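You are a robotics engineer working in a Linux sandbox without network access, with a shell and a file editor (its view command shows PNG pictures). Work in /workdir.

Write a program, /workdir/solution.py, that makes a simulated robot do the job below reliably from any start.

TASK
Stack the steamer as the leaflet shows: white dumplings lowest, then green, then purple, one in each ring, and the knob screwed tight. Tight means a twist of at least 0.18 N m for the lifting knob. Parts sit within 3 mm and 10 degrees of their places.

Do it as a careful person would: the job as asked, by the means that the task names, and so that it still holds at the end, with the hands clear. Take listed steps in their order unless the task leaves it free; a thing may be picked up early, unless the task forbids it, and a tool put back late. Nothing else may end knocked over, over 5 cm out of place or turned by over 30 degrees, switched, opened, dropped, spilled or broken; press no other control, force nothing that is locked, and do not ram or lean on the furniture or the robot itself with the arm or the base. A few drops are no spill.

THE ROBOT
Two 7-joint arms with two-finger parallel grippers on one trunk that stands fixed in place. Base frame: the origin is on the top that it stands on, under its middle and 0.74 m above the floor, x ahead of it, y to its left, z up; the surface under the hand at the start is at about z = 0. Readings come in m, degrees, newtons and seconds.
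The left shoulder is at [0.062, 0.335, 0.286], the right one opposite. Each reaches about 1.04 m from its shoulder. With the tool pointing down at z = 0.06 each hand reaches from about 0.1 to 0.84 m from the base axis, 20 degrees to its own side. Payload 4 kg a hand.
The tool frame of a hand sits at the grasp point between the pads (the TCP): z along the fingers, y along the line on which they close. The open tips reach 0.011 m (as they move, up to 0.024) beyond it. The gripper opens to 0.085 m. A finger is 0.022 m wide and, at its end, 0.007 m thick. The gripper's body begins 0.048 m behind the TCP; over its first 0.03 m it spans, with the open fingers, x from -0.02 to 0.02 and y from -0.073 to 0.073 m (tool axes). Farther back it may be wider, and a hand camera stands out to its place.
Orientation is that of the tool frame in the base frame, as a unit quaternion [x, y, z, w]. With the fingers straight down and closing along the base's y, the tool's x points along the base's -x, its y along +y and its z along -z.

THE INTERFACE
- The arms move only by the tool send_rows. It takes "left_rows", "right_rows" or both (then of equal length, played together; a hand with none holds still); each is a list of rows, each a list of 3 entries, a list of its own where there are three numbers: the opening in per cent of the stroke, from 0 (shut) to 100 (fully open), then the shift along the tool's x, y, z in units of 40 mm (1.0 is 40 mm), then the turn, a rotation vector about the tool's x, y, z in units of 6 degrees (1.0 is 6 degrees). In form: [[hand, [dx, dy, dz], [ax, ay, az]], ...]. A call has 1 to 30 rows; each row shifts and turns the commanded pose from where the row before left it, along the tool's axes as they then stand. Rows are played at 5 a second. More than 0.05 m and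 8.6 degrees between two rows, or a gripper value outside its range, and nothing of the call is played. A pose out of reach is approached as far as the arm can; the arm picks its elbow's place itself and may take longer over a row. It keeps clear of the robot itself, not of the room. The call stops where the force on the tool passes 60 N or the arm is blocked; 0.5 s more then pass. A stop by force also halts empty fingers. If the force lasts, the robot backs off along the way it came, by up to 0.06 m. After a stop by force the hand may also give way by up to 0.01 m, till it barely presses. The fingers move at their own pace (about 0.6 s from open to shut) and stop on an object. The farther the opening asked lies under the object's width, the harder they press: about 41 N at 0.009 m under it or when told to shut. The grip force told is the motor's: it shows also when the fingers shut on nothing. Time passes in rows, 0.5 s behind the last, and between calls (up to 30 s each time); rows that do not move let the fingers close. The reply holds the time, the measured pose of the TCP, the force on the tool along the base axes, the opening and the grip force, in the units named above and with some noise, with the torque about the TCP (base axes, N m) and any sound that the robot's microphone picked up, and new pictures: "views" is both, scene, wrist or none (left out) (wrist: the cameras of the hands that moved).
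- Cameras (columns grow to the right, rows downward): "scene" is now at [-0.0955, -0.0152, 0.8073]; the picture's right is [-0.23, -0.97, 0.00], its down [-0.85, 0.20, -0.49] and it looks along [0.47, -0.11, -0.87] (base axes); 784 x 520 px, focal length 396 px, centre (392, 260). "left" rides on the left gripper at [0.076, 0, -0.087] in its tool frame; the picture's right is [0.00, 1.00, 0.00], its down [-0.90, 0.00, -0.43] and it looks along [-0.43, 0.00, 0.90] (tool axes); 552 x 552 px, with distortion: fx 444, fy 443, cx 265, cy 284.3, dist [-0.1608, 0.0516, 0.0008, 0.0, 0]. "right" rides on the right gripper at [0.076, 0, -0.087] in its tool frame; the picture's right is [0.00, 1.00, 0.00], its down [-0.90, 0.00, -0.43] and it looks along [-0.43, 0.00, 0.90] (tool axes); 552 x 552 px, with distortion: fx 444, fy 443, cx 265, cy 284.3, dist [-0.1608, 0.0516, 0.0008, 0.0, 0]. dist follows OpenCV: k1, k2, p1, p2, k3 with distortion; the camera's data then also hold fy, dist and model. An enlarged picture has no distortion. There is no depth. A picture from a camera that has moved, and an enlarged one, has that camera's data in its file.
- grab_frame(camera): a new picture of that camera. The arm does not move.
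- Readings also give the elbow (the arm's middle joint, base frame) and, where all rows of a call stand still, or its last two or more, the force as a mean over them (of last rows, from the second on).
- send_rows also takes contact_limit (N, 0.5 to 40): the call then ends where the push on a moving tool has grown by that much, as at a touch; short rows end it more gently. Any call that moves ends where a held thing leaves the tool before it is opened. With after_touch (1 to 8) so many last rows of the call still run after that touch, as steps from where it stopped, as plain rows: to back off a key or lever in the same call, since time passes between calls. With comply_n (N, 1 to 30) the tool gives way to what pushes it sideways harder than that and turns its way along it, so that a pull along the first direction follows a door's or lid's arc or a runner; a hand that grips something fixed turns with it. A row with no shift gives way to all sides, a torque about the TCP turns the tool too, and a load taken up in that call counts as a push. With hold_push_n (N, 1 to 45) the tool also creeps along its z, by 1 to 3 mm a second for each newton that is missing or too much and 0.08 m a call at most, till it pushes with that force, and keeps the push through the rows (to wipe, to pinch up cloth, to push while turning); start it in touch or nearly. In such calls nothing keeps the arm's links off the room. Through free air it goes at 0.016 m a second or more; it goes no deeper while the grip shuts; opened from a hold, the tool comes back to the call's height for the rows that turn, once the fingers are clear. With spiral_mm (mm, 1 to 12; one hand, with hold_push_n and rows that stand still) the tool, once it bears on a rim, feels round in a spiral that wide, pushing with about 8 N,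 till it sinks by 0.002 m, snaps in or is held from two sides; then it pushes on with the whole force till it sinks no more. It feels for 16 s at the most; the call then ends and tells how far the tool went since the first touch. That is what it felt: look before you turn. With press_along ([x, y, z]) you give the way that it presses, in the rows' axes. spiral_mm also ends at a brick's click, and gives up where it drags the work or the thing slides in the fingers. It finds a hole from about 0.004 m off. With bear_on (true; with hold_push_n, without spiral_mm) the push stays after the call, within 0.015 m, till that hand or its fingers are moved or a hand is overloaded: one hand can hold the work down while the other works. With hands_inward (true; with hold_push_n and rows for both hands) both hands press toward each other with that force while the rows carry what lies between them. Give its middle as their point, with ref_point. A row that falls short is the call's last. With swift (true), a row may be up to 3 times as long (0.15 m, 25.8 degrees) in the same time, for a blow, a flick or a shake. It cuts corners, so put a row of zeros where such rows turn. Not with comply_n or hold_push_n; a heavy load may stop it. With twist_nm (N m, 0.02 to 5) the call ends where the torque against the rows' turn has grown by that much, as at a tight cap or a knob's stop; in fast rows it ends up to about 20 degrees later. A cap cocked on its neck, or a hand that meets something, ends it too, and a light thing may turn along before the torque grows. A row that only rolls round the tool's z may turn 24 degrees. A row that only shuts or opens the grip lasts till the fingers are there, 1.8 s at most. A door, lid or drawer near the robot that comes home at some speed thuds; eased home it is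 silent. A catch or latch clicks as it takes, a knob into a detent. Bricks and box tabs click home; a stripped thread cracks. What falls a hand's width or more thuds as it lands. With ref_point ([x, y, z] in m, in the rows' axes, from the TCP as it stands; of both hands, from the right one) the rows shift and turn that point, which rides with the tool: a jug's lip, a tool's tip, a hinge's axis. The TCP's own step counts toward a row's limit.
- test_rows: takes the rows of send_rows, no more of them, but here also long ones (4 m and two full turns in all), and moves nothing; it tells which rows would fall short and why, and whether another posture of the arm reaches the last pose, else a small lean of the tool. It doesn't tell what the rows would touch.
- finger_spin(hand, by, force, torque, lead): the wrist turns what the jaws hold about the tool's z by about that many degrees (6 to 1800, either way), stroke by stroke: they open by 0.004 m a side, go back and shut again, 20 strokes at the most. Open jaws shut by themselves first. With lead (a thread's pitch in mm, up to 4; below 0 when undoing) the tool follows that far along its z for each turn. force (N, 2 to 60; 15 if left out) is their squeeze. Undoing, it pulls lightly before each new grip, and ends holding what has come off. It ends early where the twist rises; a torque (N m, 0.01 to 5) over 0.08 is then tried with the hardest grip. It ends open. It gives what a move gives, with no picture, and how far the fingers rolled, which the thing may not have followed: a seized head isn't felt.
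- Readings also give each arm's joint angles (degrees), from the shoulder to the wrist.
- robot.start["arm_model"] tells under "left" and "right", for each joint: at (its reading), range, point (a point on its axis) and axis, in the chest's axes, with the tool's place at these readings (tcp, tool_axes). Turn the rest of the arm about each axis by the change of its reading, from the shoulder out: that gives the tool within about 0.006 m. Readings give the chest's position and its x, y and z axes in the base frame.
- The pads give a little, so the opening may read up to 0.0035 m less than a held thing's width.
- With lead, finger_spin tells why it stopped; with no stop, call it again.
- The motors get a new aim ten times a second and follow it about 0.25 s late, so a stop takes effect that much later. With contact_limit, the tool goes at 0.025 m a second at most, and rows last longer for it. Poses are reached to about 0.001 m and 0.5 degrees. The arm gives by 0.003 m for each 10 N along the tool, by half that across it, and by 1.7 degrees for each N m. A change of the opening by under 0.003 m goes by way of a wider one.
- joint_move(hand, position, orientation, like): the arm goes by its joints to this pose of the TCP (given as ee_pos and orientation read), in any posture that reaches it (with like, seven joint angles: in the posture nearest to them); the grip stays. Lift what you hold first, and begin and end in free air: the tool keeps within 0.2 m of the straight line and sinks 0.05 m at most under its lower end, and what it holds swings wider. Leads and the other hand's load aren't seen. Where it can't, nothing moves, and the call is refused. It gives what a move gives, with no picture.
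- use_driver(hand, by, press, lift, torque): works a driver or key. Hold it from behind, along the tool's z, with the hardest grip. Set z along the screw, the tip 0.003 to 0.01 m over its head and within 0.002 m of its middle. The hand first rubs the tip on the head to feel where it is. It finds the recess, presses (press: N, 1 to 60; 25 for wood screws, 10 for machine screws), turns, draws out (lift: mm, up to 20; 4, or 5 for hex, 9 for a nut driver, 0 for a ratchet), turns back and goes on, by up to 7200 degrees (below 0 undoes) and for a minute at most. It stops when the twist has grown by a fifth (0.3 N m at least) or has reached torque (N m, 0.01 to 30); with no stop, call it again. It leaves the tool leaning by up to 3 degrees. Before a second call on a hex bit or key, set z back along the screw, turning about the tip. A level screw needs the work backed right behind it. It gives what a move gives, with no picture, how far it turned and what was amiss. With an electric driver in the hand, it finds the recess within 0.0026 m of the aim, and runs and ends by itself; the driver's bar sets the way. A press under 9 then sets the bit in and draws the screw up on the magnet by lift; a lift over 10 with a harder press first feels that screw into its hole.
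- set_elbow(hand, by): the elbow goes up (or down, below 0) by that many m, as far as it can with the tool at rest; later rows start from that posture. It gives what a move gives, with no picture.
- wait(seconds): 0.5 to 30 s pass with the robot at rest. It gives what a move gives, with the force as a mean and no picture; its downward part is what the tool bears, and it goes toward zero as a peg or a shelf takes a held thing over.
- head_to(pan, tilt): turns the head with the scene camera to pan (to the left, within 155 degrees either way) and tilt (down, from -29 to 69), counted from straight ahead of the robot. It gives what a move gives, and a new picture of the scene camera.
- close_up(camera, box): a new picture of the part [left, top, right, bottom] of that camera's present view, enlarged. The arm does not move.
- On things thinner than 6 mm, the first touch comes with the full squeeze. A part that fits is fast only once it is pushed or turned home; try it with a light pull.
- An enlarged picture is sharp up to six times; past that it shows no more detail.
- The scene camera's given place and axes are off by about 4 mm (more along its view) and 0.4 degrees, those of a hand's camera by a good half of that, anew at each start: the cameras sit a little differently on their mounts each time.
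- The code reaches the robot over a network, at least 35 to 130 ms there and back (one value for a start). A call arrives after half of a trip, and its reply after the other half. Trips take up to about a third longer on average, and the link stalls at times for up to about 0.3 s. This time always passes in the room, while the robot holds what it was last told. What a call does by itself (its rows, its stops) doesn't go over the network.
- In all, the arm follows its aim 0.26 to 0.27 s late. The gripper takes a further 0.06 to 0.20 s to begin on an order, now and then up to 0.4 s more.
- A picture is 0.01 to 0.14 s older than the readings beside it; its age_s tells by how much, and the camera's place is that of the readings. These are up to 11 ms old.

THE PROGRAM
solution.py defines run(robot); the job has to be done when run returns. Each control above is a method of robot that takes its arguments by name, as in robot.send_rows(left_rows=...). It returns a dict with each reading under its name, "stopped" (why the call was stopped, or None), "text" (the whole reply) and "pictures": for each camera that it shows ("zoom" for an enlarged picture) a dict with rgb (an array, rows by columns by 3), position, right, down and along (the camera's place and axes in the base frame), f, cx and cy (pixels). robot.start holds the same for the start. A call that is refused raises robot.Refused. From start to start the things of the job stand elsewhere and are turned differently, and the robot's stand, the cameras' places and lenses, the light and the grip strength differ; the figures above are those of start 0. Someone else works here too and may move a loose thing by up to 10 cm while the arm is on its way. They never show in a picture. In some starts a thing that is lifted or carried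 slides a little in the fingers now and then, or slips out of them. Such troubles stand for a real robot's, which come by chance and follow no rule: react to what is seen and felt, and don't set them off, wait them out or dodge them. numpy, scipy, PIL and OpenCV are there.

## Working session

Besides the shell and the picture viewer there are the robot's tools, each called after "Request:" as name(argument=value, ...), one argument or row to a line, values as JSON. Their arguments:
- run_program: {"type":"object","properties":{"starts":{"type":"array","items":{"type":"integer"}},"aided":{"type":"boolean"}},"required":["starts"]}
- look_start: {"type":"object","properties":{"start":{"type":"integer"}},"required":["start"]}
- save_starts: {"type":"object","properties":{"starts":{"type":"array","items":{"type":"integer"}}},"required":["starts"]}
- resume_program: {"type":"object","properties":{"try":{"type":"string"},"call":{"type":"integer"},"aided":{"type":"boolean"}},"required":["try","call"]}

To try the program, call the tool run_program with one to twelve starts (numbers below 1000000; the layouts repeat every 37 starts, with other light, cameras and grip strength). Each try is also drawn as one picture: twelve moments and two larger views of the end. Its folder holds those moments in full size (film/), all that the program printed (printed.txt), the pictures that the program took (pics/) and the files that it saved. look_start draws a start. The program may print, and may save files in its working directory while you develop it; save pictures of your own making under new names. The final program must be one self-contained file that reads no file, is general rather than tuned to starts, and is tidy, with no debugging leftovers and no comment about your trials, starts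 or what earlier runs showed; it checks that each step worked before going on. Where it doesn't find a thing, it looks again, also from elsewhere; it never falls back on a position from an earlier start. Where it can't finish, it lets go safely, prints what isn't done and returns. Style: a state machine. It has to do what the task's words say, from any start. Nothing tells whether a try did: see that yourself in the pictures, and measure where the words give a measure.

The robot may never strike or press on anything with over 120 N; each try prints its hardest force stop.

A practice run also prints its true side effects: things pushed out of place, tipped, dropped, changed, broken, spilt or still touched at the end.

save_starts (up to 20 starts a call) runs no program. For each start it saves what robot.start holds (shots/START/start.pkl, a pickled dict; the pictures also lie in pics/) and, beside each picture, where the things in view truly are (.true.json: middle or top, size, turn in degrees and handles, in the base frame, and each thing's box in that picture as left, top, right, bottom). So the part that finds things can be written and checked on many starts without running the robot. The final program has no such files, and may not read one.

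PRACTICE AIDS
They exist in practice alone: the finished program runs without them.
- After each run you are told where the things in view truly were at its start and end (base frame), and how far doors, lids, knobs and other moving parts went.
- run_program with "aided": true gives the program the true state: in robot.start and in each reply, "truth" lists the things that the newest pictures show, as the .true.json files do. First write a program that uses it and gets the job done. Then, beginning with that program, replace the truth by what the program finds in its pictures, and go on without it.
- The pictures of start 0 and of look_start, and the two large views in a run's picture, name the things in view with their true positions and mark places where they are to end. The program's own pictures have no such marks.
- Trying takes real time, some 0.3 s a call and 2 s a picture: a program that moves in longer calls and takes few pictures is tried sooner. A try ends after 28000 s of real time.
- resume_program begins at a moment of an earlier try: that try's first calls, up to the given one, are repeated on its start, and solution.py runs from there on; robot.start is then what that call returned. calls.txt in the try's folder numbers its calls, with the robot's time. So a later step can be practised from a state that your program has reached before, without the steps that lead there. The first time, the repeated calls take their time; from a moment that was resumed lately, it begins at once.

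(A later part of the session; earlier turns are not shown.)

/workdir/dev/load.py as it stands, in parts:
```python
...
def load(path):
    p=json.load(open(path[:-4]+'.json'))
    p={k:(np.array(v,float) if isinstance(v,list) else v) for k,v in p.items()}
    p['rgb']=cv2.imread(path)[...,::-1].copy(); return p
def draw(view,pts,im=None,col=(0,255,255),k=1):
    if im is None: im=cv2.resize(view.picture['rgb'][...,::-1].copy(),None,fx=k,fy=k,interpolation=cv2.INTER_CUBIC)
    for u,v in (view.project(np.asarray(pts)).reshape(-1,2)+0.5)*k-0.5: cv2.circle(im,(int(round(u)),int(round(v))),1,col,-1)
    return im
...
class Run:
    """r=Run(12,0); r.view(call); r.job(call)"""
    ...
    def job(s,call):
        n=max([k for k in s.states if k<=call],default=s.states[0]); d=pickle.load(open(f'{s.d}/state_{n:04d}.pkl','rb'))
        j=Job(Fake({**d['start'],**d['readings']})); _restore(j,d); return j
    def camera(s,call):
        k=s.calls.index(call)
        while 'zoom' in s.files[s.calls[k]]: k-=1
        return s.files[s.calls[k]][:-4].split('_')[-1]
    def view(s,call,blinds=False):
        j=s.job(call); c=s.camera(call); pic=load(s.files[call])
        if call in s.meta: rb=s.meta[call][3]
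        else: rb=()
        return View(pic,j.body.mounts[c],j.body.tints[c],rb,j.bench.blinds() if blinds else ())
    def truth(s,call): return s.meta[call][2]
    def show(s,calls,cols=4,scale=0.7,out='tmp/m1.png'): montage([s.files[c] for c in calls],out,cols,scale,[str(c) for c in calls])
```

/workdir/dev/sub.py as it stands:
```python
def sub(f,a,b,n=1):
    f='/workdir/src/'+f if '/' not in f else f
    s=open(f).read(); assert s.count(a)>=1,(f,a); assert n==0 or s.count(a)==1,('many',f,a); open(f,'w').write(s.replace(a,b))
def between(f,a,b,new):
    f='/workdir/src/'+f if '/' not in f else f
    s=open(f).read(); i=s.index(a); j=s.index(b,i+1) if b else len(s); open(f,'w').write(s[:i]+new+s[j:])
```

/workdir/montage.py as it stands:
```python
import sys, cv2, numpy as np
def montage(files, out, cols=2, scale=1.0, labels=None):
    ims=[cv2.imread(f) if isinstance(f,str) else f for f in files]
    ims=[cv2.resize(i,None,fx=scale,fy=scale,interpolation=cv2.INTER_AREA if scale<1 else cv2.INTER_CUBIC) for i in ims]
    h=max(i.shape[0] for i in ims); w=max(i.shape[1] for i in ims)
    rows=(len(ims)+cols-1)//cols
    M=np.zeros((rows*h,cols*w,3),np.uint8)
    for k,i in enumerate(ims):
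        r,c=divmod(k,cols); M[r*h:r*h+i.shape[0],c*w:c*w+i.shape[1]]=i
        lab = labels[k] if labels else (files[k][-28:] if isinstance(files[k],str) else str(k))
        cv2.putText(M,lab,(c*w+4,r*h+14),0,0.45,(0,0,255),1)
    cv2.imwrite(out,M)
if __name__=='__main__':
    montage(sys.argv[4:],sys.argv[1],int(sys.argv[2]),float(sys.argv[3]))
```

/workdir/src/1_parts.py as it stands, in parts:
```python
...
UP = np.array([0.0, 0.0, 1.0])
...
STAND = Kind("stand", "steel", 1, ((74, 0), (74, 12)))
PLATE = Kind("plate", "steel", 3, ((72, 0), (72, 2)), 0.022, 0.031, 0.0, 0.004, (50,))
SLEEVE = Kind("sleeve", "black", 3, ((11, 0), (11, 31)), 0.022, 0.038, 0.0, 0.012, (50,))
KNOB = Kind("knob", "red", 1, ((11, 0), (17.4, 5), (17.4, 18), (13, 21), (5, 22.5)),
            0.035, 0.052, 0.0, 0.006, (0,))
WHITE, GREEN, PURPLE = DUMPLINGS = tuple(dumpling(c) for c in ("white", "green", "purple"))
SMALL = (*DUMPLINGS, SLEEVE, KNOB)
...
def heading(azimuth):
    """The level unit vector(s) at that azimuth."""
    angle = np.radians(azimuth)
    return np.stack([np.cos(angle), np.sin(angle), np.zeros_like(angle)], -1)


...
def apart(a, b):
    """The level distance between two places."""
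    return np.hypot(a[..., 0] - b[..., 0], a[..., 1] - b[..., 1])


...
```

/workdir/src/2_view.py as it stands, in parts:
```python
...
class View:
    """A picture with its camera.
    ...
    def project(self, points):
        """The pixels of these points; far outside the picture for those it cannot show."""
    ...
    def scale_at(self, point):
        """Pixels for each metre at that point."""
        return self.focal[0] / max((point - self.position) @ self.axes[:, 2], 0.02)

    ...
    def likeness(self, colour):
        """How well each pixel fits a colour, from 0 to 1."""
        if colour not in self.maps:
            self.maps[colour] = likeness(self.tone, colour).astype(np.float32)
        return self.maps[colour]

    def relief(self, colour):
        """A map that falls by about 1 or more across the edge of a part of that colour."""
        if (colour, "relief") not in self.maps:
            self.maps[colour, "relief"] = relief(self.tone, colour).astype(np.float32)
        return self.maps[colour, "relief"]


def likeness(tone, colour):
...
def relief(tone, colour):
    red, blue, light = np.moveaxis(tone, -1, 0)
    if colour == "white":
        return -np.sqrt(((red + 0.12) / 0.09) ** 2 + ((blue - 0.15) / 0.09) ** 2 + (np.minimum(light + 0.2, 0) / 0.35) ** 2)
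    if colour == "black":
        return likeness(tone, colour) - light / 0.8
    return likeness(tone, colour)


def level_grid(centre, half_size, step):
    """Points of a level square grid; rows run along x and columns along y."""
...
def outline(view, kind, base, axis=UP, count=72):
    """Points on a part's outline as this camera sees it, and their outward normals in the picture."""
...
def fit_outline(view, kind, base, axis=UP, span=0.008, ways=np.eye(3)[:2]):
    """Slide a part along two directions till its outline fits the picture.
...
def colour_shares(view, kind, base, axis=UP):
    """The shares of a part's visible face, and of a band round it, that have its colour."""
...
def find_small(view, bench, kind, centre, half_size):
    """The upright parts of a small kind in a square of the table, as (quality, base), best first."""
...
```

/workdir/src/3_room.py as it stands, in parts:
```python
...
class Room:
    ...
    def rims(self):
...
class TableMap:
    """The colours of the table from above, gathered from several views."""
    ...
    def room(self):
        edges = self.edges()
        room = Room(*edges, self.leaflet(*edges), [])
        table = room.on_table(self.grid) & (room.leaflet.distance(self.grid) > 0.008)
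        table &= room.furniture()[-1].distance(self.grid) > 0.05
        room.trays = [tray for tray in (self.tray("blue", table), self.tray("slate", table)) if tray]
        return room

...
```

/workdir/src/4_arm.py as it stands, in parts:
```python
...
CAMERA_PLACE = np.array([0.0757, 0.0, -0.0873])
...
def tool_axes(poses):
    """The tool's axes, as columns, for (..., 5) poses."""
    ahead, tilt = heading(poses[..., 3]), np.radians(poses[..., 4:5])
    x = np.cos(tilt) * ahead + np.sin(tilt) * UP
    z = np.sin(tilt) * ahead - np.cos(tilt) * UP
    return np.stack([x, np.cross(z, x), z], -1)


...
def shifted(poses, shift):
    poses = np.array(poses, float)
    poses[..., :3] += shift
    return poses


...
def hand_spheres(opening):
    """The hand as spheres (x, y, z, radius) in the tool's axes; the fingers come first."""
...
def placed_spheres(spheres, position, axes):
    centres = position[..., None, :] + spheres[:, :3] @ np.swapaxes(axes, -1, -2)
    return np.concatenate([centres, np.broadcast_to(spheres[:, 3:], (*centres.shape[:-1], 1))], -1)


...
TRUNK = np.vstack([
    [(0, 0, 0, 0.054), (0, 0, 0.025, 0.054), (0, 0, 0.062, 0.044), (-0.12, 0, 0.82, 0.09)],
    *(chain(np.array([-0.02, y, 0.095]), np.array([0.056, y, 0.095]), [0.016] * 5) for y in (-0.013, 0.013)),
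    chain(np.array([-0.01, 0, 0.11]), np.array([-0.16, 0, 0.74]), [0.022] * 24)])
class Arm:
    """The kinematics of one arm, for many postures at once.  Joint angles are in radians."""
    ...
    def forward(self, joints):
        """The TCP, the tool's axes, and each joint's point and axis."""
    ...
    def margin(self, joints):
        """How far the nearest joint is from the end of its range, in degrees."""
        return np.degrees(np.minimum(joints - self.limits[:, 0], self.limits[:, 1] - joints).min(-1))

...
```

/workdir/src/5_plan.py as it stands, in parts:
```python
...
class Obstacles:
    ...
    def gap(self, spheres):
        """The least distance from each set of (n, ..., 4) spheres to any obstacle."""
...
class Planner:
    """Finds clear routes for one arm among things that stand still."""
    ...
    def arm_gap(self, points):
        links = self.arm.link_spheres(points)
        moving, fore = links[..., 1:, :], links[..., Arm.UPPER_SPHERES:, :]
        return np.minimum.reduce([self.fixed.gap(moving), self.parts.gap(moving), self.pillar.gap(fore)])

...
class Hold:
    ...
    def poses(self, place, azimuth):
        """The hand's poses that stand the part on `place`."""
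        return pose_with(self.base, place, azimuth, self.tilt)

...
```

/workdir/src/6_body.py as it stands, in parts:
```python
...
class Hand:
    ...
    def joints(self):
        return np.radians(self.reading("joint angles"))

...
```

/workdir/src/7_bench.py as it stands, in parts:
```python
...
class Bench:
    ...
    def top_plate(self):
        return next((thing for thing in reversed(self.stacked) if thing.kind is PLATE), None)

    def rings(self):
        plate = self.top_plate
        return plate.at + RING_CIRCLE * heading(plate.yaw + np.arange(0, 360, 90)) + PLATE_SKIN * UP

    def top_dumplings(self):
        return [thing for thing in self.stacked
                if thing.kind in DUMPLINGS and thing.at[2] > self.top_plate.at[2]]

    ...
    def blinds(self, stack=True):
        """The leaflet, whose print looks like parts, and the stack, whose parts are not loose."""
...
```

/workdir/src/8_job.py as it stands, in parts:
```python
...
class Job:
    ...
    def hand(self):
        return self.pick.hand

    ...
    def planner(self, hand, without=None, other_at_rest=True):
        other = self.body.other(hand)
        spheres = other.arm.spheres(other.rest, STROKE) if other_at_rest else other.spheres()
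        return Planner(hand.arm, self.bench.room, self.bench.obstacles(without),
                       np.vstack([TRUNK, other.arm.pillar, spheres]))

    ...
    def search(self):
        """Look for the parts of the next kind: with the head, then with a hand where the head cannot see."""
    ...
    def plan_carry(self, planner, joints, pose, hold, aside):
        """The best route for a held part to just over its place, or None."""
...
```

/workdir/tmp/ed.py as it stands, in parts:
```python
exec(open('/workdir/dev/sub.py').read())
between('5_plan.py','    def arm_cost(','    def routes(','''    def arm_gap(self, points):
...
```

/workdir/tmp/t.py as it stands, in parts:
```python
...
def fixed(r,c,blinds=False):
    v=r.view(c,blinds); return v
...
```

```bash
cd /workdir && cat > tmp/t7.py <<'E'
exec(open('/workdir/dev/load.py').read())
import re
for s in (0,12,3):
    r=Run(14,s); txt=open(r.d+'/printed.txt').read()
    ins=[int(m) for m in re.findall(r'#(\d+) inspect',txt)]
    for n in ins:
        j=r.job(n)
        if j.pick is None or j.pick.thing.kind not in DUMPLINGS or j.goal is None: continue
        c=min(k for k in r.calls if k>n); 
        nx=[k for k in r.states if k>n]
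        if not nx: continue
        j2=r.job(nx[0]); b=j2.bench
        g=j.goal; ring=min(b.rings(),key=lambda q:apart(q,g))
        th=min([t for t in b.stacked+b.loose if t.kind in DUMPLINGS],key=lambda t:apart(t.at,ring)+abs(t.at[2]-ring[2]),default=None)
        if th is None: continue
        d=(th.at-ring)*1000; a=heading(g[3]); l=heading(g[3]+90)
        T=[t for t in r.truth(c) if 'dumpling' in t['name'] and np.linalg.norm(np.array(t['centre'])-ring-0.015*UP)<0.012]
        P=[t for t in r.truth(c) if 'plate' in t['name'] and abs(t['centre'][2]-ring[2]-0.007)<0.01 and apart(np.array(t['centre']),b.stand.at)<0.01]
        tt=''
        if T:
            e=(np.array(T[0]['centre'])-ring)*1000; tt='true %.1f %.1f z %.3f tilt %s'%(e@a,e@l,T[0]['centre'][2],T[0]['tilt'])
        print(s,n,j.pick.hand.name[0],th.kind.colour[:3],'tilt %.0f'%g[4],'ahead %.1f left %.1f'%(d@a,d@l),tt)
E
python tmp/t7.py
```

```text
0 79 r whi tilt -16 ahead -1.0 left 0.1 true -1.4 -0.3 z 0.046 tilt 0
0 98 r whi tilt -25 ahead -0.6 left -0.3 true -0.7 -0.7 z 0.046 tilt 0
0 157 r whi tilt -16 ahead -0.9 left 0.4 true -1.4 0.7 z 0.046 tilt 0
0 180 r whi tilt -16 ahead -0.2 left -0.6 true -0.2 -0.6 z 0.046 tilt 0
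0 250 r gre tilt -16 ahead -0.7 left 0.2 true -0.8 -0.7 z 0.094 tilt 0
0 275 r gre tilt -16 ahead -0.7 left 1.5 true 0.0 -0.2 z 0.094 tilt 0
0 294 r gre tilt -16 ahead -1.0 left 0.9 true -0.3 1.2 z 0.094 tilt 0
0 325 l gre tilt -16 ahead -1.6 left -0.0 true -1.6 -0.2 z 0.094 tilt 0
0 393 r pur tilt -35 ahead -0.0 left -1.1 true -0.2 -1.3 z 0.142 tilt 0
0 412 r pur tilt -16 ahead -1.2 left 0.1 true -1.6 -0.5 z 0.142 tilt 0
0 432 r pur tilt -16 ahead -0.2 left 0.0 true -0.6 -0.3 z 0.142 tilt 0
0 451 r pur tilt -16 ahead -1.0 left 0.5 true -1.0 0.2 z 0.142 tilt 0
12 80 r whi tilt -16 ahead -1.8 left -0.1 true -2.3 0.4 z 0.046 tilt 0
12 99 r whi tilt -25 ahead -0.1 left -0.5 true -0.8 -0.6 z 0.046 tilt 0
12 119 r whi tilt -16 ahead 0.6 left -0.7 true 1.1 -1.5 z 0.046 tilt 0
12 138 r whi tilt -16 ahead -0.7 left -0.2 true -0.2 0.1 z 0.046 tilt 0
12 203 r gre tilt -16 ahead -0.1 left 0.0 true -0.8 -0.7 z 0.094 tilt 0
12 222 r gre tilt -16 ahead -0.9 left -0.7 true -0.4 -1.2 z 0.094 tilt 0
12 243 r gre tilt -16 ahead -1.1 left -0.6 true -1.1 -0.3 z 0.094 tilt 0
12 263 r gre tilt -35 ahead -1.2 left -0.4 true -2.0 -0.1 z 0.094 tilt 0
12 335 r pur tilt -25 ahead -1.8 left 0.3 true -2.0 0.3 z 0.142 tilt 0
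12 354 r pur tilt -16 ahead -1.9 left -0.1 
12 374 r pur tilt -35 ahead -0.6 left -0.4 
12 393 r pur tilt -16 ahead -0.5 left -0.7 true -0.9 -0.6 z 0.142 tilt 0
3 79 r whi tilt -35 ahead -1.0 left 0.3 true -1.2 -0.4 z 0.046 tilt 0
3 115 r whi tilt -16 ahead -46.0 left -45.6 
3 134 r whi tilt -16 ahead -1.2 left 0.7 true -1.5 0.5 z 0.046 tilt 0
3 155 r whi tilt -16 ahead -1.2 left -0.2 true -1.8 -0.0 z 0.046 tilt 0
3 197 l whi tilt -16 ahead -1.4 left 0.0 true -1.2 0.3 z 0.046 tilt 0
3 271 r gre tilt -16 ahead -1.8 left 0.2 true -1.9 -0.2 z 0.094 tilt 0
3 290 r gre tilt -16 ahead 0.4 left 2.7 true -0.3 1.7 z 0.094 tilt 0
3 312 r gre tilt -16 ahead -0.1 left 2.7 true -0.4 0.4 z 0.094 tilt 0
3 332 r gre tilt -16 ahead -1.2 left -2.1 true -0.2 0.0 z 0.094 tilt 0
3 355 r gre tilt -16 ahead -1.1 left -2.4 true -0.2 -0.5 z 0.094 tilt 0
3 377 r gre tilt -16 ahead -0.8 left -2.4 true -0.7 -0.3 z 0.094 tilt 0
3 397 r gre tilt -16 ahead -0.7 left 2.5 true -1.3 1.5 z 0.094 tilt 0
3 419 r gre tilt -16 ahead -0.4 left 1.5 true 0.0 -0.8 z 0.094 tilt 0
3 438 r gre tilt -35 ahead 0.4 left -1.0 true 0.0 -0.4 z 0.094 tilt 0
3 499 l gre tilt -16 ahead -0.2 left 0.3 true 0.4 -0.5 z 0.094 tilt 0
```

```bash
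cd /workdir && cat > tmp/t8.py <<'E'
exec(open('/workdir/dev/load.py').read())
r=Run(14,3); out=[]
for n in (115,312,332):
    c=min(k for k in r.calls if k>n); j=r.job([k for k in r.states if k>n][0]); b=j.bench; v=r.view(c)
    kind=DUMPLINGS[b.tiers-1]
    u=v.project(b.stand.at+b.top_plate.at[2]*UP); h=int(0.08*v.scale_at(b.top_plate.at)); x,y=u.astype(int)
    im=v.picture['rgb'][...,::-1]; rel=np.clip(v.relief(kind.colour)*(255 if kind is GREEN else 80)+(0 if kind is GREEN else 255),0,255).astype('u1')
    for k,a in enumerate((im,np.dstack([rel]*3))):
        f=f'tmp/i{n}_{k}.png'; cv2.imwrite(f,cv2.resize(a[max(y-h,0):y+h,max(x-h,0):x+h],(520,520),interpolation=cv2.INTER_CUBIC)); out.append(f)
montage(out[::2]+out[1::2],'tmp/m1.png',3,1.0)
E
python tmp/t8.py
```

```text
(no output)
```

View /workdir/tmp/m1.png

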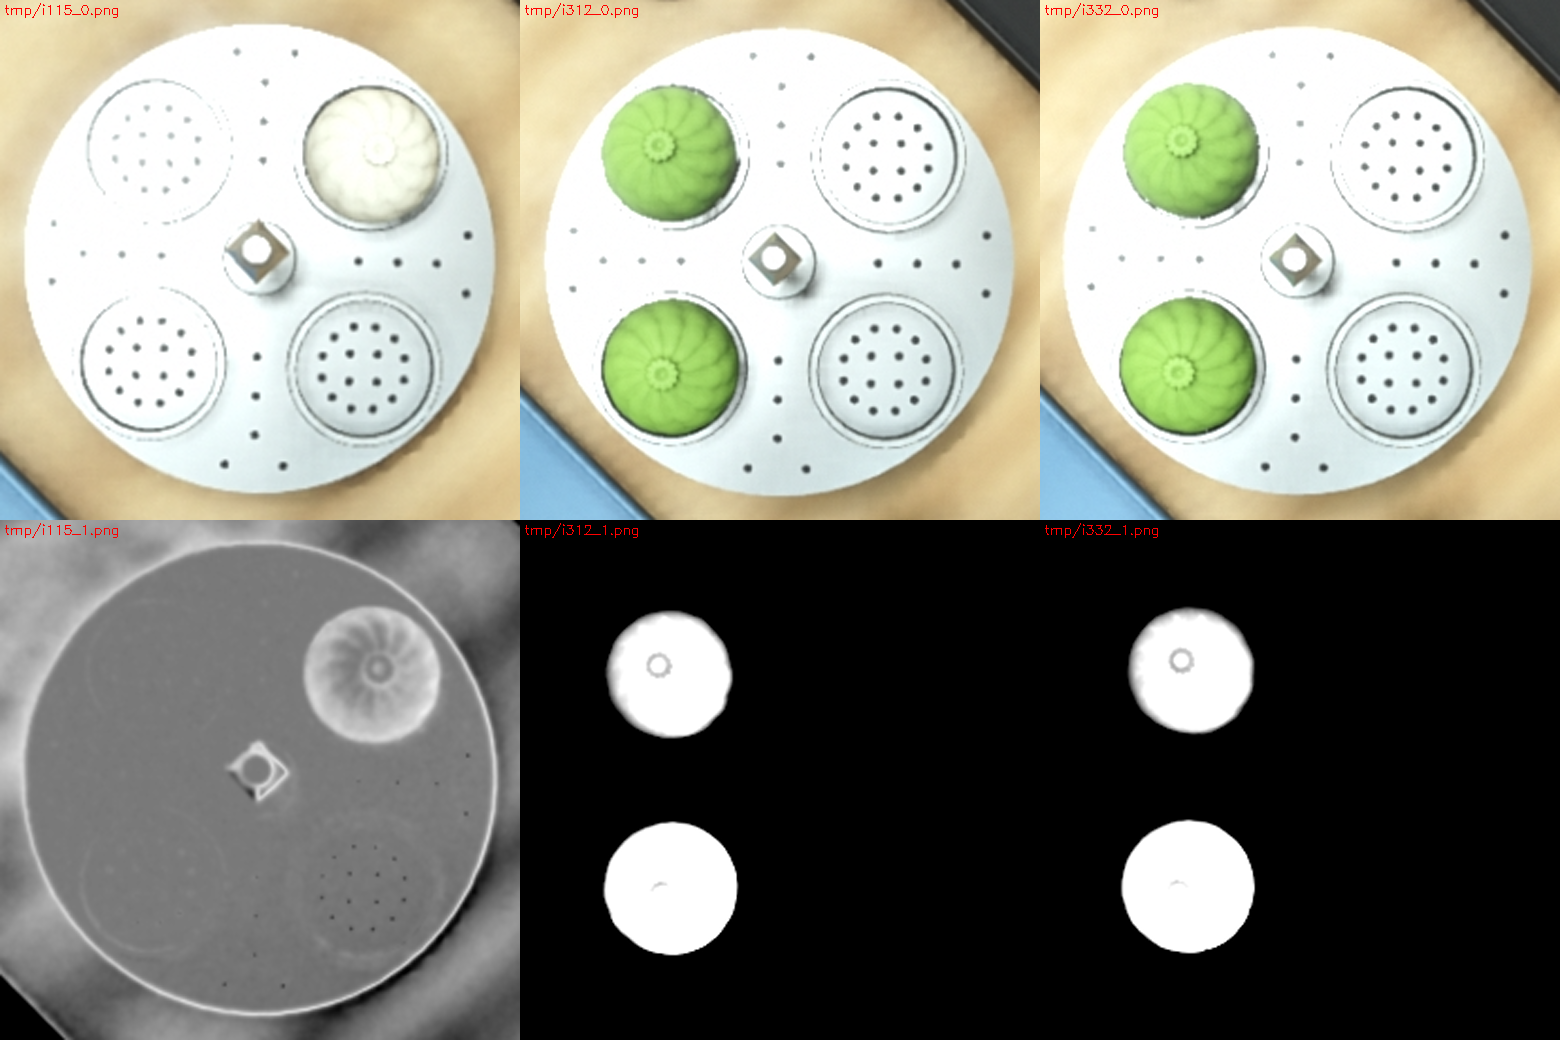

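```bash
cd /workdir && python - <<'E'
exec(open('dev/sub.py').read())
sub('dev/load.py','''        else: rb=()
''','''        else: rb=()
        if c!='scene' and len(rb):
            nh=len(hand_spheres(0.05)); k=len(TRUNK)+11+(0 if c=='left' else nh+14+11); H=rb[k:k+nh,:3]
            z=(H[-10]-H[-1]); z/=np.linalg.norm(z); tcp=H[-10]+0.112*z; x=H[-7]-tcp+0.098*z; x/=np.linalg.norm(x)
            pic['position']=tcp+np.column_stack([x,np.cross(z,x),z])@CAMERA_PLACE
''')
E
cat > tmp/mkset.py <<'E'
exec(open('/workdir/dev/load.py').read())
import re
NAMES={'steamer stand':STAND,'steaming plate':PLATE,'spacer sleeve':SLEEVE,'white dumpling':WHITE,'green dumpling':GREEN,'purple dumpling':PURPLE,'lifting knob':KNOB}
def cases(runs):
  for n,s in runs:
    r=Run(n,s); txt=open(r.d+'/printed.txt').read(); kind=None; state=''
    T0=json.load(open(f'shots/{s%37}/pics/000_scene.true.json'))['things']
    for l in txt.split('\n'):
        w=l.split()
        if l.startswith('['): state=l.split(']')[1].split()[1]
        if w[:1]==['pick']: kind={'white':WHITE,'green':GREEN,'purple':PURPLE,'sleeve':SLEEVE,'plate':PLATE,'knob':KNOB}[w[2]]
        if w[:1]==['sight'] and kind is not PLATE:
            c=int(w[1]); at=np.array(re.search(r'\[([^\]]*)\]',l).group(1).split(),float)
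            if at[2]>0.02: continue
            T=[t for t in (r.truth(c) or [])+T0 if NAMES.get(t['name']) is kind and apart(np.array(t['centre']),at)<0.008 and t['centre'][2]<0.025]
            yield ('hover' if state=='approach' else 'close',s,c,kind,np.array([*T[0]['centre'][:2],at[2]]) if T else None,r.view(c,True),at)
    for m in re.findall(r'#(\d+) inspect',txt):
        nx=[k for k in r.states if k>int(m)]; cs=[k for k in r.calls if k>int(m)]
        if not nx or not cs: continue
        c=cs[0]; b=r.job(nx[0]).bench
        if b.top_plate is None: continue
        v=r.view(c)
        for ring in b.rings():
            T=[t for t in r.truth(c) if 'dumpling' in t['name'] and np.linalg.norm(np.array(t['centre'])-ring-0.015*UP)<0.012]
            if T: yield ('ring',s,c,DUMPLINGS[b.tiers-1],np.array([*T[0]['centre'][:2],ring[2]]),v,ring)
            elif all(apart(t.at,ring)>0.008 for t in b.top_dumplings()): yield ('empty',s,c,DUMPLINGS[b.tiers-1],None,v,ring)
E
cat > tmp/t9.py <<'E'
exec(open('/workdir/tmp/mkset.py').read())
from collections import defaultdict
runs=eval(sys.argv[1]) if len(sys.argv)>1 else [(14,0),(14,12),(14,3)]
R=defaultdict(list); rng=np.random.default_rng(0)
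for what,s,c,kind,true,v,at in cases(runs):
    if what=='empty':
        b,fit,inv=fit_outline(v,kind,at,span=0.006); R[what,kind.colour].append((0,fit,colour_shares(v,kind,b)[0],0,s,c)); continue
    if true is None: 
        b,fit,inv=fit_outline(v,kind,at,span=0.009); print('no truth',what,s,c,kind.name,at,'fit %.2f'%fit); continue
    b,fit,inv=fit_outline(v,kind,true+0.003*heading(rng.uniform(0,360)),span=0.009)
    g=0
    if what!='ring':
        off=true+0.045*heading(rng.uniform(0,360)); g=fit_outline(v,kind,off,span=0.009)[1]
    R[what,kind.colour].append((apart(b,true)*1000,fit,colour_shares(v,kind,b)[0],g,s,c))
for k in sorted(R):
    a=np.array(R[k]); print(k,len(a),'err rms %.2f max %.2f'%(np.sqrt((a[:,0]**2).mean()),a[:,0].max()),a[np.argmax(a[:,0]),4:].astype(int),'fit min %.2f'%a[:,1].min(),a[np.argmin(a[:,1]),4:].astype(int),'med %.2f max %.2f'%(np.median(a[:,1]),a[:,1].max()),'face min %.2f max %.2f'%(a[:,2].min(),a[:,2].max()),'false max %.2f'%a[:,3].max())
E
python tmp/t9.py; python - <<'E'
exec(open('dev/sub.py').read())
sub('2_view.py','''        return likeness(tone, colour) - light / 0.8
    return likeness(tone, colour)
''','''        return likeness(tone, colour) - light / 0.8
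    if colour == "steel":
        return likeness(tone, colour)
    return {"green": -red - blue, "purple": red + blue, "red": red}[colour] / 0.6
''')
E
echo; python tmp/t9.py | grep -v "white\|black\|no truth"
```

```text
no truth hover 0 190 sleeve [ 0.52   -0.0508  0.    ] fit 0.96
no truth close 0 192 sleeve [ 0.5197 -0.0507  0.    ] fit 0.92
no truth hover 12 340 purple dumpling [ 0.4026 -0.2774  0.004 ] fit 0.78
no truth close 12 342 purple dumpling [ 0.4027 -0.2778  0.004 ] fit 0.68
no truth hover 12 359 purple dumpling [ 0.1772 -0.2467  0.    ] fit 0.73
no truth close 12 361 purple dumpling [ 0.1762 -0.2477  0.    ] fit 0.76
no truth hover 12 398 sleeve [0.1721 0.158  0.    ] fit 0.96
no truth close 12 400 sleeve [0.1716 0.1583 0.    ] fit 0.84
no truth hover 12 419 knob [0.2357 0.1896 0.004 ] fit 0.84
no truth close 12 421 knob [0.236  0.1898 0.004 ] fit 0.87
no truth hover 3 511 sleeve [ 0.2083 -0.1765  0.    ] fit 0.32
('close', 'black') 9 err rms 0.71 max 1.03 [  3 517] fit min 0.74 [  3 517] med 0.81 max 0.94 face min 0.70 max 1.00 false max 0.12
('close', 'green') 16 err rms 5.13 max 20.12 [  0 301] fit min 0.00 [  0 301] med 0.72 max 0.89 face min 0.00 max 1.00 false max 0.04
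('close', 'purple') 6 err rms 0.79 max 1.32 [  0 381] fit min 0.60 [  0 439] med 0.66 max 0.75 face min 1.00 max 1.00 false max 0.05
('close', 'white') 17 err rms 0.82 max 2.58 [  0 126] fit min 0.64 [  0 126] med 0.94 max 1.00 face min 0.73 max 1.00 false max 0.26
('empty', 'green') 42 err rms 0.00 max 0.00 [  0 232] fit min 0.00 [  0 232] med 0.00 max 0.00 face min 0.00 max 0.00 false max 0.00
('empty', 'purple') 20 err rms 0.00 max 0.00 [  0 376] fit min 0.00 [  0 376] med 0.00 max 0.01 face min 0.00 max 0.04 false max 0.00
('empty', 'white') 33 err rms 0.00 max 0.00 [ 0 53] fit min 0.08 [  3 117] med 0.18 max 0.25 face min 0.44 max 1.00 false max 0.00
('hover', 'black') 10 err rms 0.80 max 1.19 [  3 202] fit min 0.73 [  0 456] med 0.94 max 0.98 face min 0.77 max 1.00 false max 0.11
('hover', 'green') 16 err rms 0.85 max 1.46 [  0 299] fit min 0.61 [  3 474] med 0.83 max 0.90 face min 1.00 max 1.00 false max 0.04
('hover', 'purple') 6 err rms 0.55 max 0.91 [  0 379] fit min 0.67 [  0 379] med 0.77 max 0.86 face min 1.00 max 1.00 false max 0.02
('hover', 'white') 18 err rms 0.91 max 2.26 [  0 124] fit min 0.76 [ 12 104] med 0.98 max 1.00 face min 0.82 max 1.00 false max 0.30
('ring', 'green') 50 err rms 1.04 max 2.36 [  3 334] fit min 0.36 [  3 334] med 0.89 max 0.90 face min 0.94 max 1.00 false max 0.00
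('ring', 'purple') 17 err rms 0.52 max 1.12 [  0 453] fit min 0.57 [  0 434] med 0.89 max 0.90 face min 1.00 max 1.00 false max 0.00
('ring', 'white') 43 err rms 0.69 max 1.35 [ 12 161] fit min 0.77 [  3 136] med 0.89 max 0.95 face min 1.00 max 1.00 false max 0.00

('close', 'green') 16 err rms 2.23 max 8.62 [  0 301] fit min 0.02 [  0 301] med 0.85 max 0.90 face min 0.00 max 1.00 false max 0.09
('close', 'purple') 6 err rms 0.82 max 1.18 [ 12 323] fit min 0.65 [ 12 323] med 0.76 max 0.85 face min 1.00 max 1.00 false max 0.07
('empty', 'green') 42 err rms 0.00 max 0.00 [  0 232] fit min 0.01 [  0 277] med 0.03 max 0.06 face min 0.00 max 0.00 false max 0.00
('empty', 'purple') 20 err rms 0.00 max 0.00 [  0 376] fit min 0.02 [  0 414] med 0.03 max 0.05 face min 0.00 max 0.00 false max 0.00
('hover', 'green') 16 err rms 0.68 max 1.37 [  0 255] fit min 0.79 [  0 280] med 0.93 max 0.94 face min 1.00 max 1.00 false max 0.11
('hover', 'purple') 6 err rms 0.71 max 1.01 [  0 379] fit min 0.71 [ 12 321] med 0.84 max 0.90 face min 1.00 max 1.00 false max 0.04
('ring', 'green') 50 err rms 0.63 max 1.12 [ 12 265] fit min 0.84 [  3 379] med 0.96 max 0.97 face min 0.98 max 1.00 false max 0.00
('ring', 'purple') 17 err rms 0.49 max 1.08 [  0 453] fit min 0.78 [  0 434] med 0.92 max 0.94 face min 1.00 max 1.00 false max 0.00
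```

```bash
cd /workdir && cat > tmp/t10.py <<'E'
exec(open('/workdir/tmp/mkset.py').read())
out=[]
for n,s in eval(sys.argv[1]):
    r=Run(n,s); j=r.job(r.states[0]); b=j.bench
    cs=[c for c in r.calls if r.camera(c)=='scene'][2:6]
    vs=[View(load(r.files[c]),j.body.mounts['scene'],j.body.tints['scene'],r.meta[c][3],b.blinds()) for c in cs]
    b.room=TableMap(vs).room()
    T0=json.load(open(f'shots/{s%37}/pics/000_scene.true.json'))['things']
    for v in vs[1::2]:
        im=v.picture['rgb'][...,::-1].copy()
        for kind in SMALL:
            for q,base in find_small(v,b,kind,np.array([0.35,0,0]),0.85):
                ok=any(NAMES.get(t['name']) is kind and apart(np.array(t['centre']),base)<0.01 for t in T0)
                _,fit,inv=fit_outline(v,kind,base,span=0.002)
                if not ok or q<0.45: print(s,kind.name,base,'q %.2f fit %.2f inv %.2f'%(q,fit,inv),np.round(colour_shares(v,kind,base),2),'ok' if ok else '?')
                draw(v,outline(v,kind,base)[0][::3],im,(0,255,255) if ok else (0,0,255))
        out.append(f'tmp/s{len(out)}.png'); cv2.imwrite(out[-1],im)
montage(out[:4],'tmp/m1.png',2,1.0)
E
python tmp/t10.py "[(14,3),(14,5),(14,0),(14,12)]"
```

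```text
3 purple dumpling [ 0.3774 -0.6251  0.    ] q 0.97 fit 0.97 inv 1.00 [1. 0.] ?
3 sleeve [ 0.1015 -0.1392  0.    ] q 0.98 fit 0.99 inv 1.00 [0.99 0.  ] ?
3 sleeve [ 0.5975 -0.7758  0.    ] q 0.59 fit 0.98 inv 0.55 [0.83 0.03] ?
3 knob [ 0.4416 -0.2578  0.    ] q 0.97 fit 0.97 inv 0.81 [1. 0.] ?
3 sleeve [ 0.0983 -0.1371  0.    ] q 0.98 fit 0.99 inv 1.00 [1.   0.01] ?
3 sleeve [0.2512 0.453  0.    ] q 0.45 fit 0.74 inv 0.57 [0.98 0.18] ?
3 sleeve [0.212 0.408 0.   ] q 0.41 fit 0.78 inv 0.45 [0.99 0.19] ?
3 knob [ 0.4367 -0.2554  0.    ] q 0.96 fit 0.96 inv 0.81 [1. 0.] ?
5 purple dumpling [ 0.4268 -0.1516  0.004 ] q 0.91 fit 0.92 inv 1.00 [1. 0.] ?
5 sleeve [0.1595 0.1593 0.    ] q 0.83 fit 0.97 inv 1.00 [0.86 0.  ] ?
5 knob [0.1935 0.0785 0.    ] q 0.87 fit 0.91 inv 1.00 [0.96 0.  ] ?
5 purple dumpling [ 0.427  -0.1536  0.004 ] q 0.91 fit 0.91 inv 0.94 [1. 0.] ?
5 sleeve [0.1576 0.1587 0.    ] q 0.83 fit 0.98 inv 1.00 [0.85 0.  ] ?
5 knob [0.1922 0.0776 0.    ] q 0.88 fit 0.91 inv 1.00 [0.97 0.  ] ?
0 purple dumpling [ 0.4581 -0.5414  0.    ] q 0.98 fit 0.98 inv 1.00 [1. 0.] ?
0 purple dumpling [ 0.5049 -0.3111  0.004 ] q 0.89 fit 0.89 inv 1.00 [1. 0.] ?
0 sleeve [ 0.5182 -0.0499  0.    ] q 0.98 fit 1.00 inv 1.00 [0.98 0.  ] ?
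0 knob [0.1395 0.0459 0.    ] q 0.95 fit 0.95 inv 1.00 [1. 0.] ?
0 sleeve [ 0.5203 -0.0502  0.    ] q 0.99 fit 1.00 inv 1.00 [0.99 0.  ] ?
0 knob [0.1409 0.0456 0.    ] q 0.94 fit 0.94 inv 1.00 [1. 0.] ?
12 purple dumpling [ 0.1776 -0.2461  0.    ] q 0.98 fit 0.98 inv 1.00 [1. 0.] ?
12 purple dumpling [ 0.4034 -0.2742  0.004 ] q 0.93 fit 0.93 inv 1.00 [1. 0.] ?
12 sleeve [0.1719 0.1594 0.    ] q 1.00 fit 1.00 inv 1.00 [1. 0.] ?
12 knob [0.2369 0.192  0.004 ] q 0.99 fit 0.99 inv 1.00 [1. 0.] ?
12 purple dumpling [ 0.1776 -0.2473  0.    ] q 0.98 fit 0.98 inv 1.00 [1. 0.] ?
12 sleeve [0.1713 0.1592 0.    ] q 1.00 fit 1.00 inv 1.00 [1. 0.] ?
12 knob [0.2365 0.1918 0.004 ] q 0.99 fit 0.99 inv 1.00 [1. 0.] ?
```

View /workdir/tmp/m1.png

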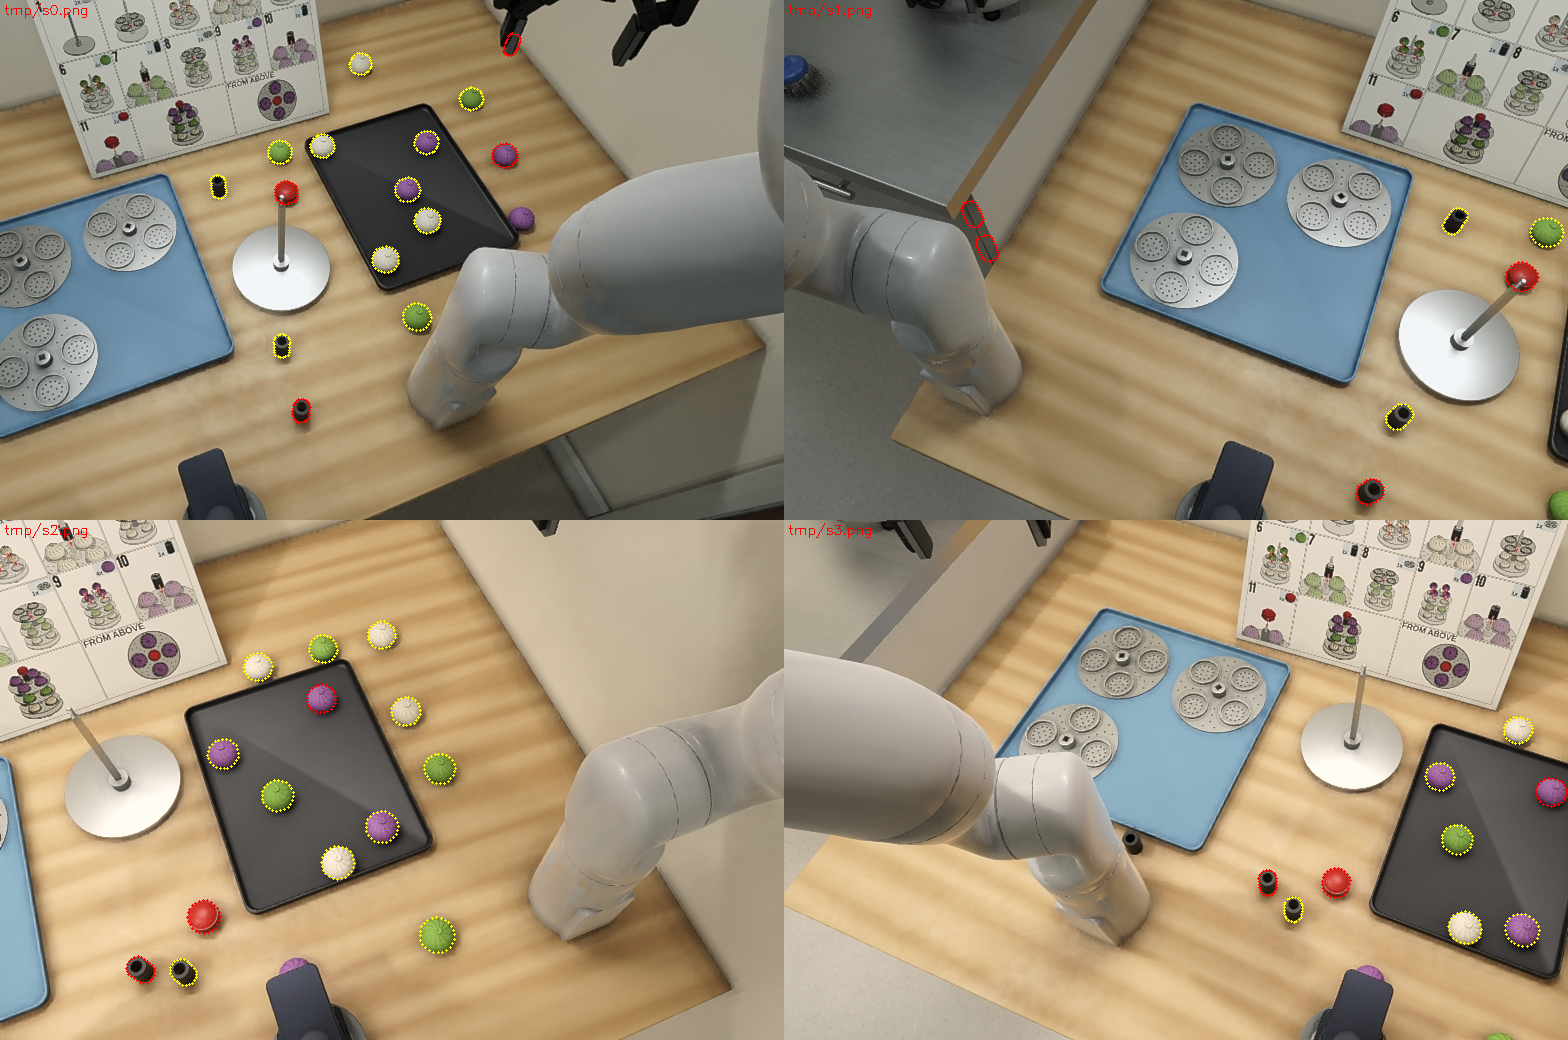

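```bash
cd /workdir && cut -c1-220 runs/014_start5/printed.txt | grep -v "^ *$" | tail -18; cat > tmp/t11.py <<'E'
exec(open('/workdir/dev/load.py').read())
r=Run(14,5); j=r.job(36); h=j.hand; print(h.pose,np.degrees(h.joints),j.hold,j.bench.room.left,j.bench.stand)
p=j.planner(h)
pose=h.pose
for load in (np.zeros((0,4)),j.hold.load()):
  for z in (0,0.1,0.2):
    q=shifted(pose,z*UP)
    sp=placed_spheres(np.vstack([hand_spheres(PLATE.width),load]),q[None,:3],tool_axes(q[None]))
    print(z,len(load),'fixed',p.fixed.gap(sp),'pillar',p.pillar.gap(sp),'parts',p.parts.gap(sp),'rims',p.rims.gap(sp))
print('arm',p.arm_gap(h.arm.forward(h.joints[None])[2]), h.arm.margin(h.joints))
print(j.plan_carry(p,h.joints,h.pose,j.hold,False))
print(j.pick.route.joints*57.3,j.pick.route.legs[-1][-1])
c=j.plan_carry(p,j.pick.route.joints,j.pick.route.legs[-1][-1],j.hold,False); print(c and c.cost)
E
python tmp/t11.py
```

```text
    stand [0.4013 0.128  0.    ] 3.0 {'plate': 3, 'white ': 4, 'green ': 4, 'purple': 3, 'sleeve': 2, 'knob': 1}
    mount [-0.0074  0.0042  0.0088  0.0012 -0.0071  0.0013] room 0.745 0.741 -0.447 [0.6077 0.1639 0.1369] 2
[  46.2] #27 choose 
    pick left plate [0.2501 0.5118 0.004 ] grip [147.0949  50.    ] cost 6.6 rest  cpu 0.8
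[  46.2] #27 approach 
    sight 31 True [0.2499 0.5126 0.004 ] d [-0.212   0.7973] ('steaming', [0.25, 0.512, 0.013], -90.0, 0)
[  56.8] #31 grasp 
    sight 33 True [0.2493 0.5127 0.004 ] d [-0.663   0.1116] ('steaming', [0.25, 0.512, 0.013], -90.0, 0)
   c 35 send_rows left [0.2557, 0.5085, 0.0315] F [0.5, 0.4, 0.1] M [-0.02, -0.03, -0.03] op 0.0309 0.1  {} 
[  63.0] #36 carry 
[  63.0] #36 carry 
[  63.0] #36 give_up 
Stopped: found no clear way with the plate.
   c 37 send_rows left [0.2562, 0.5082, 0.0317] F [-0.4, 0.2, 0.6] M [-0.01, 0.04, -0.02] op 0.0221 21.8 stopped in row 4 (left hand): TOUCH {} 
    felt 4.1 off [0.3 0.8]
[  67.0] #39 finish 
Not done: plate, white dumpling, white dumpling, white dumpling, white dumpling, sleeve, plate, green dumpling, green dumpling, green dumpling, green dumpling, sleeve, plate, purple dumpling, purple dumpling, purple dump
END stacked 0 clock 72.3 found no clear way with the plate
[  0.2559   0.5074   0.0316 146.9907  50.2578] [-149.9  -74.5 -116.4  114.3  -25.4   54.9 -102.2] Hold(kind=Kind(name='plate', colour='steel', count=3, outline=((72, 0), (72, 2)), width=0.022, gap=0.031, squeeze=0.0, foot=0.004, tilts=(50,)), base=array([-0.0158,  0.    ,  0.0242]), tilt=np.float64(50.25776807290802), turn=np.float64(146.88476910528664)) 0.7410000000000014 Thing(kind=Kind(name='stand', colour='steel', count=1, outline=((74, 0), (74, 12)), width=0.0, gap=0.0, squeeze=0.0, foot=0.0, tilts=()), at=array([0.4013, 0.128 , 0.    ]), yaw=np.float64(3.0))
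0 0 fixed [0.1142] pillar [0.1979] parts [0.0405] rims [0.053]
0.1 0 fixed [0.1611] pillar [0.1714] parts [0.1293] rims [0.1142]
0.2 0 fixed [0.2076] pillar [0.1628] parts [0.2182] rims [0.2054]
0 18 fixed [0.1142] pillar [0.1397] parts [0.0233] rims [0.0013]
0.1 18 fixed [0.1561] pillar [0.1394] parts [0.098] rims [0.09]
0.2 18 fixed [0.1575] pillar [0.134] parts [0.1956] rims [0.1898]
arm [0.1177] 25.09999999999999
None
[-156.3138  -66.0269 -128.7506  114.3061  -10.6023   50.3076 -118.1256] [  0.2572   0.5073   0.0319 147.0949  50.    ]
1.7483065384397491
```

```bash
cd /workdir && cat >> tmp/t11.py <<'E'
print(np.degrees(h.arm.limits).T, np.degrees(h.rest))
_f=Arm.follow
def f(self,joints,poses):
    q,pts,ok=_f(self,joints,poses); m=self.margin(q).min(1)
    print('n',len(q),'reached',ok.sum(),'margin>6',(ok&(m>6)).sum())
    for k in np.argsort(-m)[:4]: print('  ',ok[k],round(m[k]),np.degrees(q[k,-1]).round(),poses[k,-1].round(2))
    return q,pts,ok
Arm.follow=f
_h=Planner.hand_cost
def hc(self,leg,rows):
    c=_h(self,leg,rows); print('   hand',leg.near,leg.poses.shape,c[:6].round(1)); return c
Planner.hand_cost=hc
j.plan_carry(p,h.joints,h.pose,j.hold,False)
E
python tmp/t11.py | tail -24
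```

```text
[  0.2559   0.5074   0.0316 146.9907  50.2578] [-149.9  -74.5 -116.4  114.3  -25.4   54.9 -102.2] Hold(kind=Kind(name='plate', colour='steel', count=3, outline=((72, 0), (72, 2)), width=0.022, gap=0.031, squeeze=0.0, foot=0.004, tilts=(50,)), base=array([-0.0158,  0.    ,  0.0242]), tilt=np.float64(50.25776807290802), turn=np.float64(146.88476910528664)) 0.7410000000000014 Thing(kind=Kind(name='stand', colour='steel', count=1, outline=((74, 0), (74, 12)), width=0.0, gap=0.0, squeeze=0.0, foot=0.0, tilts=()), at=array([0.4013, 0.128 , 0.    ]), yaw=np.float64(3.0))
0 0 fixed [0.1142] pillar [0.1979] parts [0.0405] rims [0.053]
0.1 0 fixed [0.1611] pillar [0.1714] parts [0.1293] rims [0.1142]
0.2 0 fixed [0.2076] pillar [0.1628] parts [0.2182] rims [0.2054]
0 18 fixed [0.1142] pillar [0.1397] parts [0.0233] rims [0.0013]
0.1 18 fixed [0.1561] pillar [0.1394] parts [0.098] rims [0.09]
0.2 18 fixed [0.1575] pillar [0.134] parts [0.1956] rims [0.1898]
arm [0.1177] 25.09999999999999
None
[-156.3138  -66.0269 -128.7506  114.3061  -10.6023   50.3076 -118.1256] [  0.2572   0.5073   0.0319 147.0949  50.    ]
1.7483065384397491
[[-175. -126. -175.    2. -175. -117. -175.]
 [ 175.  126.  175.  145.  175.  117.  175.]] [-30. -20.   0.  96.   0. 104.   0.]
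   hand True (4, 5, 5) [inf 0.4 0.4 0.4]
   hand True (4, 3, 5) [inf  0. inf  0.]
n 8 reached 7 margin>6 2
   True 27 [ -81.  -68. -118.   94.  -11.   63. -104.] [ 0.37  0.07  0.09 59.88 50.26]
   True 27 [ -80.  -69. -117.   94.  -11.   63. -103.] [ 0.37  0.07  0.09 59.88 50.26]
   True -11 [-26.  56. -31.  95. 162. -64. -47.] [   0.44    0.19    0.09 -120.12   50.26]
   True -16 [  1.  51.  14.  96. 133. -80. -20.] [   0.44    0.19    0.09 -120.12   50.26]
   hand True (1, 1, 5) [0.]
   hand True (8, 4, 5) [0. 0.]
   hand False (8, 18, 5) [0.7 0.6]
   hand True (8, 4, 5) [0. 0.]
```

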